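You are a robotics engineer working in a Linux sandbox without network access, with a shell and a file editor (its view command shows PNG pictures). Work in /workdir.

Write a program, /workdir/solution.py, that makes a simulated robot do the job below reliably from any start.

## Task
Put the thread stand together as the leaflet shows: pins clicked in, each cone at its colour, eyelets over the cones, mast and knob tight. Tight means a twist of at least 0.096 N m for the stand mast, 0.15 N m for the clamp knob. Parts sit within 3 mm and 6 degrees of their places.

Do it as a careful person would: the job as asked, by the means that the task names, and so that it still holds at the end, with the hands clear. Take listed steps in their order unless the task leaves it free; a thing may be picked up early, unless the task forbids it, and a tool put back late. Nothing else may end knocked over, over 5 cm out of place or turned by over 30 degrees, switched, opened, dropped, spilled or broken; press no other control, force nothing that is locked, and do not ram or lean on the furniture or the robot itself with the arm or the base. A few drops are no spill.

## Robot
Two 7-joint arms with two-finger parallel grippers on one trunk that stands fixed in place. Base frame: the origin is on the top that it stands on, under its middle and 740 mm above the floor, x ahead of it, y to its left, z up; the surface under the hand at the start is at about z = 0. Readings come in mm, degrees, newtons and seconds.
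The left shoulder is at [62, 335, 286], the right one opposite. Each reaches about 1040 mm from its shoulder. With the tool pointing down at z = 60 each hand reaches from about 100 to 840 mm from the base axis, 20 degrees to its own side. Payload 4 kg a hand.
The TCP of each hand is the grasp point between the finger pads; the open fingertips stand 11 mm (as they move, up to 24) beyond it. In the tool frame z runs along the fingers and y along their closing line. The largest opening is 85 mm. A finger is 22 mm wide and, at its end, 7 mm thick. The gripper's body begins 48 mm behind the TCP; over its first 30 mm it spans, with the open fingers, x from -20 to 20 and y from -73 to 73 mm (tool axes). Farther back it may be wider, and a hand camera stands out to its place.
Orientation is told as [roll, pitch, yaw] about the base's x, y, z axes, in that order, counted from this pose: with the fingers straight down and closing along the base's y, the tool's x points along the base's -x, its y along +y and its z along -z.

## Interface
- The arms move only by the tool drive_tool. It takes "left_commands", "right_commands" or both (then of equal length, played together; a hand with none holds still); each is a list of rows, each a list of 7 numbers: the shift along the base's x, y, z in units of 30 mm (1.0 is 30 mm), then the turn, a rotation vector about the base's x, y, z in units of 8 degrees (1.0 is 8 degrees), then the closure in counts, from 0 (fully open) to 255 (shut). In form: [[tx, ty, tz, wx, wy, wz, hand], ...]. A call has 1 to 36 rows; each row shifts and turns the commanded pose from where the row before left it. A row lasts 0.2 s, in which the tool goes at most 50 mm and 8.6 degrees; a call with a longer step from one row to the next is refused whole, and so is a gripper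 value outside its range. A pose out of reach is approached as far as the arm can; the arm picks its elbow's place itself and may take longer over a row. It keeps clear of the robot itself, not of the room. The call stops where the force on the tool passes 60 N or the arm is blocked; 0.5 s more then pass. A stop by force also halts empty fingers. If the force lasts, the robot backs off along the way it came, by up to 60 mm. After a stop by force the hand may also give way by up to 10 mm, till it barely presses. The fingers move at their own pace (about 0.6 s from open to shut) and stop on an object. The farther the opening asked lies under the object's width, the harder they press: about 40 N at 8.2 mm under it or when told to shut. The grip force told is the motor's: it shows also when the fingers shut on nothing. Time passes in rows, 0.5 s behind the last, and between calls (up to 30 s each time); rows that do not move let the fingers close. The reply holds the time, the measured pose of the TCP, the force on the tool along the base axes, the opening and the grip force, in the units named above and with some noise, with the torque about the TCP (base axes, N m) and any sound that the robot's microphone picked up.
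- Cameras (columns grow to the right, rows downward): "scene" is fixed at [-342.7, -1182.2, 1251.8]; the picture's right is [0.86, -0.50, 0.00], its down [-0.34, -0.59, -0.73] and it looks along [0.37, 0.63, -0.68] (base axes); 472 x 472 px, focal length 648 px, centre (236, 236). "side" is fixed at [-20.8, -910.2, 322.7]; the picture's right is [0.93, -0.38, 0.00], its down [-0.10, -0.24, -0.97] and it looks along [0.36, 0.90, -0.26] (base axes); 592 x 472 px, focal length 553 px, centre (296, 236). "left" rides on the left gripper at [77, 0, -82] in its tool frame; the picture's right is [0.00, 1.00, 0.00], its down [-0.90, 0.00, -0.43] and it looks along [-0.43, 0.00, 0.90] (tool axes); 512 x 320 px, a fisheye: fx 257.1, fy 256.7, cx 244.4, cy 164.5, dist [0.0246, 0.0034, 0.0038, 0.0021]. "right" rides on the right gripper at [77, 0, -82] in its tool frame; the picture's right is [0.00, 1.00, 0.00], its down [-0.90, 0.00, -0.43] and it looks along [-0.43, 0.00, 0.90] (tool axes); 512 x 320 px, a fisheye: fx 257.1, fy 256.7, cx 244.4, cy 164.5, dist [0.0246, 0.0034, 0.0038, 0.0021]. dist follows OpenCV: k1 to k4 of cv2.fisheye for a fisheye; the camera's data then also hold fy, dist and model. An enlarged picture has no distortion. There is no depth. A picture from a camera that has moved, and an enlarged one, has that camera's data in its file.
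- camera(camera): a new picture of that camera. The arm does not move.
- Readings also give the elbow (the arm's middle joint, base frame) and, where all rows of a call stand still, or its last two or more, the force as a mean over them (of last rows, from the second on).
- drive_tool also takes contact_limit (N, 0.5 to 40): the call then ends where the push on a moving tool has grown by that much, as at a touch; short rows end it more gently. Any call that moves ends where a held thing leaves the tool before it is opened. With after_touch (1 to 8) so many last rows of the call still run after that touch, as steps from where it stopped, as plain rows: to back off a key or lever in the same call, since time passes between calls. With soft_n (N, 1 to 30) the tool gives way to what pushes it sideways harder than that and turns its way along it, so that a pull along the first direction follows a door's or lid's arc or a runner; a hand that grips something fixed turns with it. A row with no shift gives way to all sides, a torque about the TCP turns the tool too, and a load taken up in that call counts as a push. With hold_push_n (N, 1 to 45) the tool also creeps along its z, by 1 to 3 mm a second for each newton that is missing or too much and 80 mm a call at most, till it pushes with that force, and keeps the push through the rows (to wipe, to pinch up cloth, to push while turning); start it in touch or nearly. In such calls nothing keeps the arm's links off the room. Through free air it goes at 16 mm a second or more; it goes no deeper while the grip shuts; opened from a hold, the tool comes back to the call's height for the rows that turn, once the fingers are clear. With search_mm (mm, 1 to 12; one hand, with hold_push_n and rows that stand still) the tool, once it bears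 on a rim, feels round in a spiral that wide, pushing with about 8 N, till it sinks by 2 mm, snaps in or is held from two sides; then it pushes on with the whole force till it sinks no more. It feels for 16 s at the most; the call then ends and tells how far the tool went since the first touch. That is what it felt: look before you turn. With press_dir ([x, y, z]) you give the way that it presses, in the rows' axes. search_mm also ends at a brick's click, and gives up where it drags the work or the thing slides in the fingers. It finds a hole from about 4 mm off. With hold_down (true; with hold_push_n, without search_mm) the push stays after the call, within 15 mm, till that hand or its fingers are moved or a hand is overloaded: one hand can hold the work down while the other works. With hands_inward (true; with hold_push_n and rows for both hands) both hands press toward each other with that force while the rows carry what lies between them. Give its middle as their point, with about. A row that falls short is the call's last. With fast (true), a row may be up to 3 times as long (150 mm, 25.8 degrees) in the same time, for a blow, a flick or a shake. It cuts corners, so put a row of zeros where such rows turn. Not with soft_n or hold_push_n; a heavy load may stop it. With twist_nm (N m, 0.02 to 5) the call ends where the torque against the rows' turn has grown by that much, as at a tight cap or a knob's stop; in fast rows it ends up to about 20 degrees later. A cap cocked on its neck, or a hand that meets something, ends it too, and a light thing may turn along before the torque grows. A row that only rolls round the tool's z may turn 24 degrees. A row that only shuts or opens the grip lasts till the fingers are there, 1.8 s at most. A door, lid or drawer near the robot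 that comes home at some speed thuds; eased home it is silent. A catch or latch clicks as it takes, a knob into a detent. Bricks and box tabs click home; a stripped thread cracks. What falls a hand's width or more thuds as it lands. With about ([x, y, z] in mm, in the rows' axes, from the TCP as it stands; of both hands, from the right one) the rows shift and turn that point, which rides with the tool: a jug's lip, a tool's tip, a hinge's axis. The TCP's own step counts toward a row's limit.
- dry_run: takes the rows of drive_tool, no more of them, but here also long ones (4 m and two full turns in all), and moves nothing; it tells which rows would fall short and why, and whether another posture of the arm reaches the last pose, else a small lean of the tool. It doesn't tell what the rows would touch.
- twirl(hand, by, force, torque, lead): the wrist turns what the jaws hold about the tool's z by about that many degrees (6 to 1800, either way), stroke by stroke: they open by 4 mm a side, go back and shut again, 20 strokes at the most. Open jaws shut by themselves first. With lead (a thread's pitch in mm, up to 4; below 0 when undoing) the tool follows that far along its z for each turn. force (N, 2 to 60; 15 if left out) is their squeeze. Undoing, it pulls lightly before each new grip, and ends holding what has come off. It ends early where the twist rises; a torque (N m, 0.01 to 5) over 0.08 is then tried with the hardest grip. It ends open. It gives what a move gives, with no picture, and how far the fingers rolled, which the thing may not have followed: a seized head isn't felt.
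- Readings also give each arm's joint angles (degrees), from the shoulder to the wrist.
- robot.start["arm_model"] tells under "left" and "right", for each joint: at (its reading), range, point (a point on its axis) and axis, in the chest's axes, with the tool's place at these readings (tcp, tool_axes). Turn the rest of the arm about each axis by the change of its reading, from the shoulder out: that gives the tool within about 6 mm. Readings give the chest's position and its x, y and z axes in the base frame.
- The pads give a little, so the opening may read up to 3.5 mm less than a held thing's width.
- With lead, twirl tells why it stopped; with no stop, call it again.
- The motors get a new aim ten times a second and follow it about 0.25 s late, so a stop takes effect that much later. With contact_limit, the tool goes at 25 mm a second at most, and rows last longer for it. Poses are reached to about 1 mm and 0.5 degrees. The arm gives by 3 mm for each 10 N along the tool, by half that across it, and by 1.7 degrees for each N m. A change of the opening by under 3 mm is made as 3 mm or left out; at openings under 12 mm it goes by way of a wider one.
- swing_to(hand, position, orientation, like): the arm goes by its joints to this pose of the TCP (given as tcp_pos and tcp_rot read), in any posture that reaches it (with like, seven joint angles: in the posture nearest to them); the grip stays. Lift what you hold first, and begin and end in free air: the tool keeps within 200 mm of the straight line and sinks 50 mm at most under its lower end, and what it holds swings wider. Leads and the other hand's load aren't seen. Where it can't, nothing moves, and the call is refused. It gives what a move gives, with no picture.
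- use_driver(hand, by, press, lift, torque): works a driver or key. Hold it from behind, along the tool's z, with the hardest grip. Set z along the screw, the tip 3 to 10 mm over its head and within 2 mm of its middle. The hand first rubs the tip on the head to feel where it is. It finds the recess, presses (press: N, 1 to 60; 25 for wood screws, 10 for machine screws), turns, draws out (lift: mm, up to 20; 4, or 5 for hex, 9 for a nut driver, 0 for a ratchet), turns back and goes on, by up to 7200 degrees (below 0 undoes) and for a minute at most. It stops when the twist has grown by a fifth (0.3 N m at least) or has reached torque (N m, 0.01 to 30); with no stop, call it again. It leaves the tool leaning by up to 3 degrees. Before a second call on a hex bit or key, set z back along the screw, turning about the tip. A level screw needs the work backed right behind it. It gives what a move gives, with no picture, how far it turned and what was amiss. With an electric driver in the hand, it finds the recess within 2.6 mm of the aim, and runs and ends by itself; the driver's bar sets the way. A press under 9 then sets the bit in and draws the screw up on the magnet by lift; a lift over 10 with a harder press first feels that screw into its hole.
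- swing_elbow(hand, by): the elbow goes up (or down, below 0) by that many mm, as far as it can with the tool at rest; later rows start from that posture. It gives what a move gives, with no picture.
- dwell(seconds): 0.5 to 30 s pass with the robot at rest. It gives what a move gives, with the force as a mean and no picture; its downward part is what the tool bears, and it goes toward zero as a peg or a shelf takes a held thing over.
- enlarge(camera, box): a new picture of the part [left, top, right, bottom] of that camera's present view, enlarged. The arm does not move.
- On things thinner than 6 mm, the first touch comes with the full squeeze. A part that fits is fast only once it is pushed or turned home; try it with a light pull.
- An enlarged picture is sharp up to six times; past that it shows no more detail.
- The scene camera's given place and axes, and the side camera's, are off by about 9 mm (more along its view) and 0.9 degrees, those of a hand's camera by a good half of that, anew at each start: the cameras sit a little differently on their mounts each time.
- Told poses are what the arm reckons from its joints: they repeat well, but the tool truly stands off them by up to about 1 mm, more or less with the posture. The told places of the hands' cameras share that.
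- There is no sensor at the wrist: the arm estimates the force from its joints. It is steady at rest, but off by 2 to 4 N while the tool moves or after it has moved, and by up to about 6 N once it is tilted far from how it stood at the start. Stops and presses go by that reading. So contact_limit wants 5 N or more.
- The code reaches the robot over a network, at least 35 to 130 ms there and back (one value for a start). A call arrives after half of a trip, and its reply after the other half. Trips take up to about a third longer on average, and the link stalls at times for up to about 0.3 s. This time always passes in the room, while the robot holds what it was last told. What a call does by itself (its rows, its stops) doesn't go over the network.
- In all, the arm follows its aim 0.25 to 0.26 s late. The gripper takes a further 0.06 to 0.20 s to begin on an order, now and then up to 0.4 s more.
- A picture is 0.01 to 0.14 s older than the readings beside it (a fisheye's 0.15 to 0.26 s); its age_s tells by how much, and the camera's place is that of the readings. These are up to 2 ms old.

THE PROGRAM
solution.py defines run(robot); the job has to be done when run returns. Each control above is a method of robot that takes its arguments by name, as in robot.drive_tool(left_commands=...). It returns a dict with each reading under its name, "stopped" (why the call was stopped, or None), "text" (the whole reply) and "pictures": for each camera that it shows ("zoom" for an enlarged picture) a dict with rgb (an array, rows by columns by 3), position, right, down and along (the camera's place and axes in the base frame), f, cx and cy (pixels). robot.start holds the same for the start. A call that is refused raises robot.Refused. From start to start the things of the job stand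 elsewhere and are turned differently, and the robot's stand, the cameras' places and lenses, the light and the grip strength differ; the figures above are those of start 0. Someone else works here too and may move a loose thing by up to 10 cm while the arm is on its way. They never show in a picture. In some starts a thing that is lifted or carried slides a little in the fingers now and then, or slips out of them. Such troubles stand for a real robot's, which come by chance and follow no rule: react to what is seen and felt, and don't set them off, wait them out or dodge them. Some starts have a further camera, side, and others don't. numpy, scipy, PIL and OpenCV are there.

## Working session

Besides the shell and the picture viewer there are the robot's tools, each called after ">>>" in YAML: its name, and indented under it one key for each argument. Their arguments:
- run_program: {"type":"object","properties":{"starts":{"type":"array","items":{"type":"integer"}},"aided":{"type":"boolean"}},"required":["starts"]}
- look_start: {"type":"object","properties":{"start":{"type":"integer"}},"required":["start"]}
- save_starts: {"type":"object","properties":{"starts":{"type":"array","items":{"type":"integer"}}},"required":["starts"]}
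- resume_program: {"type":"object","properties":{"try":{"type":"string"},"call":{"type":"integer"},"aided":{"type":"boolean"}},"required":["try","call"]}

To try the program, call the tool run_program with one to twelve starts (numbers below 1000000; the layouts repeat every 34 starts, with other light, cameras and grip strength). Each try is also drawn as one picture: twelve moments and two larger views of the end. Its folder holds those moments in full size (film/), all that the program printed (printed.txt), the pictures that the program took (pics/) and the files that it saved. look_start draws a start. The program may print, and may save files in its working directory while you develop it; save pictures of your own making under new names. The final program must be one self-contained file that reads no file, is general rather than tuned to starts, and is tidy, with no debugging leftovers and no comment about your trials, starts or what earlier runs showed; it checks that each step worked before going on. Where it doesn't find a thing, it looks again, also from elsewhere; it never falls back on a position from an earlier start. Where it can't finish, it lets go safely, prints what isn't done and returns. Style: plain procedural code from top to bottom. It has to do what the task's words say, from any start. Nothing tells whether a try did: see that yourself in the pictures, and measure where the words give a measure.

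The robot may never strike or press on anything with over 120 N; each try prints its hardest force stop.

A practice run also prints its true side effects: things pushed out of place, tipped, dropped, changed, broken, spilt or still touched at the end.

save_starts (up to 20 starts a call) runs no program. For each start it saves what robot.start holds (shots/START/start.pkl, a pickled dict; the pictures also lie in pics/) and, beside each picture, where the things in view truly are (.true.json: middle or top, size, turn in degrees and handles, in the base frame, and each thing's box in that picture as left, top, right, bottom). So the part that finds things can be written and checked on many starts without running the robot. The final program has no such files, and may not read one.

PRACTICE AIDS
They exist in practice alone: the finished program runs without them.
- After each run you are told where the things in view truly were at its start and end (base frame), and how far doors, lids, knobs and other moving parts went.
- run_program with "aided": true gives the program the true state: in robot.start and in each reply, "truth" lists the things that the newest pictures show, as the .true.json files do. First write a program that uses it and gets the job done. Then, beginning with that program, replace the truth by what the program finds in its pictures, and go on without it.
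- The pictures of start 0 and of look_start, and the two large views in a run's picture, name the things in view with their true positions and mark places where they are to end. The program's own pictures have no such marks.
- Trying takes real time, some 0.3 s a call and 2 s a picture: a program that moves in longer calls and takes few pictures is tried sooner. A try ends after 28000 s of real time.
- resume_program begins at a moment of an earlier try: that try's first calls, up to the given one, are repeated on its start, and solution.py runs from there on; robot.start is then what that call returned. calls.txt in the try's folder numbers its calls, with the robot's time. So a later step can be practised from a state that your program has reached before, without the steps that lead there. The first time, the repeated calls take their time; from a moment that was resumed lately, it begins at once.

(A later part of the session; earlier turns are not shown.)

```bash
cd /workdir && ls && ls src dev && wc -l src/* && cat build.sh
```

```text
__pycache__
build.sh
dev
pics
runs
shots
solution.py
src
src_ctx4
src_ctx9
start0
tmp
dev:
E
L
c1.py
cal1.py
cal2.py
d0.py
d1.py
d2.py
d3.py
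d4.py
d5.py
e1.py
e10.py
e11.py
e12.py
e13.py
e2.py
e3.py
e4.py
e5.py
e6.py
e7.py
e8.py
e9.py
g0.py
g1.py
g2.py
h1.py
h2.py
h3.py
h4.py
h5.py
harness0.py
harness1.py
harness2.py
harness3.py
harness4.py
l1.py
l2.py
l3.py
lay.py
lib0.py
lib1.py
m.py
mont.py
off.py
p1.py
p2.py
p3.py
p4.py
pk.py
q1.py
q2.py
q3.py
q4.py
res.py
s1.py
sub.py
t1.py
t2.py
t3.py
t4.py
t5.py
t6.py
t7.py
t8.py
tr.py
v1.py
v2.py
x1.py
x2.py
x3.py
x4.py
x5.py
x6.py
x7.py
x8.py
x9.py

src:
00_head.py
10_motion.py
20_camera.py
30_fit.py
35_shapes.py
40_calibrate.py
45_table.py
50_space.py
55_moves.py
60_search.py
65_grip.py
68_plan.py
70_handle.py
80_steps.py
   14 src/00_head.py
  116 src/10_motion.py
   52 src/20_camera.py
  184 src/30_fit.py
  109 src/35_shapes.py
   31 src/40_calibrate.py
  182 src/45_table.py
  184 src/50_space.py
   95 src/55_moves.py
  240 src/60_search.py
   59 src/65_grip.py
  130 src/68_plan.py
  175 src/70_handle.py
  285 src/80_steps.py
 1856 total
#!/bin/bash
# build.sh [dev extra files...]: without arguments the final program
cd /workdir; cat src/*.py "$@" > solution.py; python3 -m py_compile solution.py && wc -l solution.py
```

```bash
cd /workdir && cat src/00_head.py src/10_motion.py src/20_camera.py src/30_fit.py
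```

```text
import contextlib
import itertools
import math

import cv2
import numpy as np
from scipy.optimize import least_squares
from scipy.spatial import cKDTree
from scipy.spatial.transform import Rotation

HANDS = ("left", "right")
DOWN = np.diag([-1.0, 1.0, -1.0])
UP = np.array([0.0, 0.0, 1.0])
UPPER_ARM, FOREARM, WRIST = 421.0, 314.0, 309.5


class Mishap(Exception):
    """A step did not go as planned."""


def unit(v):
    return v / np.linalg.norm(v, axis=-1, keepdims=True)


def wrap(angle):
    return (angle + 180.0) % 360.0 - 180.0


def heading(v):
    return math.degrees(math.atan2(v[1], v[0]))


def turn(vector):
    """Rotation matrix of a rotation vector given in degrees."""
    return cv2.Rodrigues(np.radians(np.asarray(vector, float)))[0]


def upright(x, y, z=0.0, yaw=0.0):
    """A pose: a place and the axes there."""
    return np.array([x, y, z], float), turn([0, 0, yaw])


def into(pose, points):
    return (points - pose[0]) @ pose[1]


def out_of(pose, points):
    return points @ pose[1].T + pose[0]


def joined(outer, inner):
    return out_of(outer, inner[0]), outer[1] @ inner[1]


def relative(outer, pose):
    return into(outer, pose[0]), outer[1].T @ pose[1]


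def shifted(pose, shift):
    return pose[0] + shift, pose[1]


def tool_axes(yaw, pitch=0.0, roll=0.0):
    return turn([0, 0, yaw]) @ turn([0, pitch, 0]) @ turn([roll, 0, 0]) @ DOWN


def tool_angles(axes):
    """Yaw, pitch and roll of the tool's axes."""
    axes = axes @ DOWN
    return heading(axes[:, 0]), -math.degrees(math.asin(np.clip(axes[2, 0], -1, 1))), heading(axes[2, :0:-1])


def call(job, control, **arguments):
    try:
        reply = getattr(job["robot"], control)(**arguments)
    except job["robot"].Refused as refusal:
        raise Mishap(f"{control} was refused: {refusal}") from refusal
    if "left_tcp_pos" in reply:
        job["now"] = reply
    job["heard"] += " ".join(line for line in reply["text"].splitlines() if line.startswith("heard"))
    return reply


def tool_pose(job, hand):
    roll, pitch, yaw = job["now"][hand + "_tcp_rot"]
    return np.array(job["now"][hand + "_tcp_pos"], float), tool_axes(yaw, pitch, roll)


def aimed_pose(job, hand):
    """Where the next rows start from: the last pose asked for, or after a stop the measured one."""
    return job["aim"][hand] or tool_pose(job, hand)


def rows_for(job, hand, poses, step=40.0):
    """Rows that lead the tool through the poses in straight pieces."""
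    rows = []
    for (place, axes), (next_place, next_axes) in zip([aimed_pose(job, hand), *poses], poses):
        shift = next_place - place
        twist = Rotation.from_matrix(next_axes @ axes.T).as_rotvec(degrees=True)
        count = max(1, math.ceil(max(np.linalg.norm(shift) / step, np.linalg.norm(twist) / 8.0)))
        rows += [[*(shift / 30.0 / count).tolist(), *(twist / 8.0 / count).tolist(), job["closure"][hand]]] * count
    return rows


def drive(job, hand, poses, still=0, step=40.0, **options):
    """Lead the tool through the poses, then stand for some rows."""
    rows = rows_for(job, hand, poses, step) + [[0.0] * 6 + [job["closure"][hand]]] * still
    goal = poses[-1] if poses else aimed_pose(job, hand)
    for first in range(0, len(rows), 36):
        reply = call(job, "drive_tool", **{hand + "_commands": rows[first:first + 36]}, **options)
        if reply["stopped"] or "out of reach" in reply["text"]:
            break
    job["aim"][hand] = None if reply["stopped"] or "out of reach" in reply["text"] else goal
    return reply


def within_reach(job, hand, poses):
    """Whether the robot itself expects to get through the poses."""
    rows = np.array(rows_for(job, hand, poses))
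    rows = [[*part[:, :6].sum(axis=0).tolist(), job["closure"][hand]] for part in np.array_split(rows, min(len(rows), 36))]
    return f"{hand} hand would fall short" not in call(job, "dry_run", **{hand + "_commands": rows})


def closure_for(opening):
    return float(np.interp(opening, [0.0, 7.9, 18.0, 25.2, 85.2], [255.0, 230.0, 200.0, 180.0, 0.0]))


def set_opening(job, hand, opening):
    job["closure"][hand] = closure_for(opening)
    return drive(job, hand, [], still=4)


def told_place(picture):
    return np.array(picture["position"], float), np.stack([picture["right"], picture["down"], picture["along"]], axis=1)


def camera_of(picture, mount):
    """The picture's camera, corrected by how it truly sits on its mount."""
    axes = told_place(picture)[1]
    return {"place": picture["position"] + axes @ mount[:3], "axes": axes @ turn(mount[3:]),
            "focus": np.array([picture["f"], picture.get("fy", picture["f"])]),
            "centre": np.array([picture["cx"], picture["cy"]]) - 0.5, "dist": picture.get("dist")}


def project(camera, points):
    seen = (points - camera["place"]) @ camera["axes"]
    if camera["dist"] is None:
        scale = 1.0 / np.maximum(seen[..., 2], 1e-6)
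    else:
        aside = np.maximum(np.hypot(seen[..., 0], seen[..., 1]), 1e-9)
        angle = np.minimum(np.arctan2(aside, seen[..., 2]), 1.6)
        scale = angle * np.polyval([*camera["dist"][::-1], 1.0], angle ** 2) / aside
    return seen[..., :2] * scale[..., None] * camera["focus"] + camera["centre"]


def hand_camera(job, hand, pose=None):
    """The hand's camera with the tool at a pose, or where it is now, without taking a picture."""
    pose = pose or tool_pose(job, hand)
    picture = job["lens"][hand]
    camera = camera_of(picture, job["mount"][hand])
    return dict(camera, place=out_of(pose, into(picture["tool"], camera["place"])),
                axes=pose[1] @ picture["tool"][1].T @ camera["axes"])


def take_picture(job, hand, points=None, margin=0.0):
    """A picture from the resting hand: its whole view, or enlarged to show the points with a margin in mm.

    The camera's place is reckoned from the tool's readings, so that what it measures agrees with them."""
    if points is None:
        picture = call(job, "camera", camera=hand)["pictures"][hand]
    else:
        camera = hand_camera(job, hand)
        points = np.atleast_2d(points)
        pixels = project(camera, points)
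        reach = margin * camera["focus"][0] / np.linalg.norm(points - camera["place"], axis=1)[:, None]
        low = np.clip((pixels - reach).min(axis=0), [30, 0], [420, 280])
        high = np.clip((pixels + reach).max(axis=0), low + 40, [460, 320])
        picture = call(job, "enlarge", camera=hand, box=[int(v) for v in (*low, *high)])["pictures"]["zoom"]
    picture = dict(picture, hand=hand, tool=tool_pose(job, hand), opening=job["now"][hand + "_opening"])
    lens = job["lens"].setdefault(hand, picture)
    place, axes = joined(picture["tool"], relative(lens["tool"], told_place(lens)))
    return dict(picture, position=place, right=axes[:, 0], down=axes[:, 1], along=axes[:, 2])


def circle(centre, radius, count=48, start=0.0, span=360.0):
    """Points and tangents of a level circle or arc."""
    angle = np.radians(start + span * (np.arange(count) + 0.5) / count)
    outward = np.stack([np.cos(angle), np.sin(angle), 0 * angle], axis=1)
    return np.hstack([np.asarray(centre, float) + radius * outward, np.cross(UP, outward)])


def line(start, end, spacing):
    start, end = np.array(start, float), np.array(end, float)
    count = max(1, round(np.linalg.norm(end - start) / spacing))
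    points = start + (end - start) * (np.arange(count)[:, None] + 0.5) / count
    return np.hstack([points, np.tile(unit(end - start), (count, 1))])


def hidden_by_part(profile, points, eye, margin):
    """Which points (in the part's frame) lie behind a turned part as seen from the eye."""
    radii, heights = np.array(profile, float).T
    levels = np.linspace(heights[0] + 0.2, heights[-1] - 0.2, 50)
    rays = eye - points
    share = (levels - points[:, 2:]) / np.where(np.abs(rays[:, 2:]) < 1e-6, 1e-6, rays[:, 2:])
    aside = np.linalg.norm(points[:, None, :2] + share[..., None] * rays[:, None, :2], axis=2)
    return ((share > 0) & (share < 1) & (aside < np.interp(levels, heights, radii) + margin)).any(axis=1)


def hidden_by_box(low, high, points, eye):
    rays = np.where(np.abs(eye - points) < 1e-6, 1e-6, eye - points)
    a, b = (np.array(low) - points) / rays, (np.array(high) - points) / rays
    return np.maximum(np.minimum(a, b).max(axis=1), 0.0) < np.minimum(np.maximum(a, b).min(axis=1), 1.0)


def fingertip(opening):
    """How far the fingertips stand beyond the TCP at an opening."""
    return math.sqrt(57.5 ** 2 - (opening / 2.0 - 5.5) ** 2) - 33.0


def gripper_boxes(opening):
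    """The fingers, their links and the body as boxes in the tool's frame."""
    half, tip = min(opening, 85.0) / 2.0, fingertip(min(opening, 85.0))
    fingers = [([-11, half, tip - 40], [11, half + 13.5, tip]), ([-19, half + 2, -66], [19, half + 34, tip - 40]),
               ([-19, 20, -92], [19, 66 + half / 4.5, -62])]
    fingers = [box for low, high in fingers for box in ((low, high), ([low[0], -high[1], low[2]], [high[0], -low[1], high[2]]))]
    return np.array(fingers + [([-20, -42, -100], [20, 42, -48])], float)


def hidden_by_fingers(picture, points, eye):
    points, eye = into(picture["tool"], points), into(picture["tool"], eye)
    return np.any([hidden_by_box(low - [1.5, 0.8, 1.5], high + [1.5, 0.8, 1.5], points, eye)
                   for low, high in gripper_boxes(picture["opening"])], axis=0)


def turned_outline(shape, eye):
    """Edges that a turned part shows to an eye, both in the part's frame: its silhouette and its rings."""
    profile = np.array([(0.0, shape["profile"][0][1]), *shape["profile"], (0.0, shape["profile"][-1][1])], float)
    steps = np.diff(profile, axis=0)
    normals = unit(np.stack([steps[:, 1], -steps[:, 0]], axis=1))
    limit = (normals[:, 0] * profile[:-1, 0] + normals[:, 1] * (profile[:-1, 1] - eye[2]))
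    lean = normals[:, 0] * math.hypot(eye[0], eye[1])
    edges = [circle([0, 0, z], r) for r, z in shape["rings"]]
    for k in range(1, len(steps)):
        if tuple(profile[k]) not in shape["rings"]:
            rim = circle([0, 0, profile[k, 1]], profile[k, 0], 64)
            toward = np.cos(np.arctan2(rim[:, 1], rim[:, 0]) - math.atan2(eye[1], eye[0]))
            edges.append(rim[(lean[k - 1] * toward > limit[k - 1]) != (lean[k] * toward > limit[k])])
        if abs(limit[k]) < abs(lean[k]):
            for side in (-1, 1):
                outward = turn([0, 0, heading(eye) + side * math.degrees(math.acos(limit[k] / lean[k]))])[:, 0]
                edges.append(line(*[r * outward + z * UP for r, z in profile[k:k + 2]], 2.0))
    edges = np.vstack(edges)
    return edges[~hidden_by_part(shape["profile"], edges[:, :3], eye, -0.25)]


def visible_edges(picture, camera, shape, pose, screens):
    """The shape's edges (in its own frame) that show in the picture; screens are other turned parts."""
    edges = shape["edges"] if "edges" in shape else turned_outline(shape, into(pose, camera["place"]))
    for kind, foot in shape.get("bears", ()):
        edges = np.vstack([edges, turned_outline(SHAPES[kind], into(pose, camera["place"]) - foot)[::2] + [*foot, 0, 0, 0]])
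    points = out_of(pose, edges[:, :3])
    pixels = project(camera, points)
    keep = (pixels > 6).all(axis=1) & (pixels < np.array(picture["rgb"].shape[1::-1]) - 7).all(axis=1)
    keep &= ~hidden_by_fingers(picture, points, camera["place"])
    for other, where in screens:
        keep &= ~hidden_by_part(other["profile"], into(where, points), into(where, camera["place"]), 1.5)
    return edges[keep]


def edge_pixels(camera, edges, pose):
    pixels = project(camera, out_of(pose, edges[:, :3]))
    along = unit(project(camera, out_of(pose, edges[:, :3] + 0.1 * edges[:, 3:])) - pixels + 1e-9)
    return pixels, along[:, ::-1] * [1, -1]


def sample(image, pixels):
    flat = pixels.reshape(-1, pixels.shape[-2], 2).astype(np.float32)
    values = [cv2.remap(image, flat[k:k + 30000], None, cv2.INTER_LINEAR, borderMode=cv2.BORDER_REPLICATE)
              for k in range(0, len(flat), 30000)]
    return np.concatenate(values).reshape(pixels.shape[:-1] + image.shape[2:])


def slopes(picture, blur):
    """Slopes of brightness and two colour differences along the picture's axes, relative to the brightness."""
    blur, known = round(2.0 * blur) / 2.0, picture.setdefault("slopes", {})
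    if blur not in known:
        rgb = cv2.GaussianBlur(picture["rgb"].astype(np.float32), (0, 0), blur)
        mixed = rgb @ np.float32([[0.33, -1.0, -0.5], [0.34, 0.0, 1.0], [0.33, 1.0, -0.5]])
        level = cv2.blur(cv2.blur(mixed[..., 0], (61, 61)), (61, 61))[..., None] + 15.0
        known[blur] = [cv2.Sobel(mixed, cv2.CV_32F, dx, 1 - dx) * (blur / 3.2) / level for dx in (1, 0)]
    return known[blur]


def contrast(slope, pixels, normals):
    """Size of the step across the normals at the pixels."""
    return np.linalg.norm(sample(slope[0], pixels) * normals[..., :1] + sample(slope[1], pixels) * normals[..., 1:], axis=-1)


def nearest_edges(slope, pixels, normals, reach):
    """Offset along each normal to the best edge within reach, and that edge's contrast."""
    offsets = np.linspace(-reach, reach, int(4 * reach) + 1)
    across = pixels[:, None] + offsets[:, None] * normals[:, None]
    strength = np.mean([contrast(slope, across + k * normals[:, None, ::-1] * [1, -1], normals[:, None])
                        for k in (-1.5, 0.0, 1.5)], axis=0)
    peak = (strength[:, 1:-1] >= strength[:, :-2]) & (strength[:, 1:-1] >= strength[:, 2:])
    best = 1 + (np.sqrt(strength[:, 1:-1]) * peak * np.exp(-(offsets[1:-1] / reach) ** 2)).argmax(axis=1)
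    before, at, after = (strength[np.arange(len(best)), best + k] for k in (-1, 0, 1))
    fine = np.clip(0.5 * (before - after) / np.minimum(before - 2 * at + after, -1e-9), -0.5, 0.5)
    return offsets[best] + fine * (offsets[1] - offsets[0]), at * peak.any(axis=1)


def nudged(pose, change):
    """The pose shifted by change[:3], turned about its origin by change[3:6] and stretched along its y by change[6:] per cent."""
    return pose[0] + change[:3], turn(change[3:6]) @ pose[1] * [1.0, 1.0 + change[6:].sum() / 100.0, 1.0]


def about(axis, point, pose):
    """The freedom of a pose to turn round an axis through a point."""
    return np.r_[np.radians(np.cross(axis, pose[0] - point)), axis]


def search_pose(job, pictures, shape, pose, freedoms, grids, screens=()):
    """The pose on a grid of changes along the freedoms at which the shape's edges show best."""
    changes = np.stack(np.meshgrid(*grids), axis=-1).reshape(-1, len(grids)) @ freedoms
    turns = Rotation.from_rotvec(changes[:, 3:], degrees=True).as_matrix()
    score = np.zeros(len(changes))
    for picture in pictures:
        camera = camera_of(picture, job["mount"][picture["hand"]])
        edges = visible_edges(picture, camera, shape, pose, screens)
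        edges = edges[::1 + len(edges) // 250]
        if len(edges) < 8:
            continue
        scale = camera["focus"][0] / np.linalg.norm(pose[0] - camera["place"])
        slope = slopes(picture, max(1.0, 0.4 * scale * (grids[0][1] - grids[0][0])))
        points = (edges[:, :3] @ pose[1].T) @ turns.transpose(0, 2, 1) + (pose[0] + changes[:, None, :3])
        strength = contrast(slope, project(camera, points), edge_pixels(camera, edges, pose)[1])
        score += np.tanh(strength / 0.15).sum(axis=1)
    return nudged(pose, changes[score.argmax()])


def refine_pose(job, pictures, shape, pose, freedoms, screens=(), reach=2.0):
    """Fit the shape's edges to the pictures. Gives the pose and the share of the edges that were met."""
    views = [(p, camera_of(p, job["mount"][p["hand"]]), slopes(p, 1.0)) for p in pictures]
    share = 0.0
    for narrowing in (1.0, 0.7, 0.5, 0.35, 0.25, 0.25):
        rows, misses, weights, met = [], [], [], []
        for picture, camera, slope in views:
            edges = visible_edges(picture, camera, shape, pose, screens)
            if len(edges) < 8:
                continue
            pixels, normals = edge_pixels(camera, edges, pose)
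            scale = camera["focus"][0] / np.linalg.norm(pose[0] - camera["place"])
            window = max(2.5, reach * narrowing * scale)
            offset, strength = nearest_edges(slope, pixels, normals, window)
            moved = [project(camera, out_of(nudged(pose, 0.1 * way), edges[:, :3])) - pixels for way in freedoms]
            rows.append(10.0 * (np.array(moved) * normals).sum(axis=2).T)
            misses.append(offset)
            weights.append(np.tanh(strength / 0.1) ** 2 / (1.0 + (offset / (0.4 * window)) ** 2))
            met.append((np.abs(offset) < max(1.2, 0.3 * scale)) & (strength > 0.04))
        if not rows:
            return pose, 0.0
        rows, misses, weights = np.vstack(rows), np.concatenate(misses), np.concatenate(weights)
        weighted = rows.T * weights
        step = np.linalg.solve(weighted @ rows + 0.5 * np.eye(len(freedoms)), weighted @ misses)
        pose, share = nudged(pose, step @ freedoms), float(np.concatenate(met).mean())
    return pose, share
```

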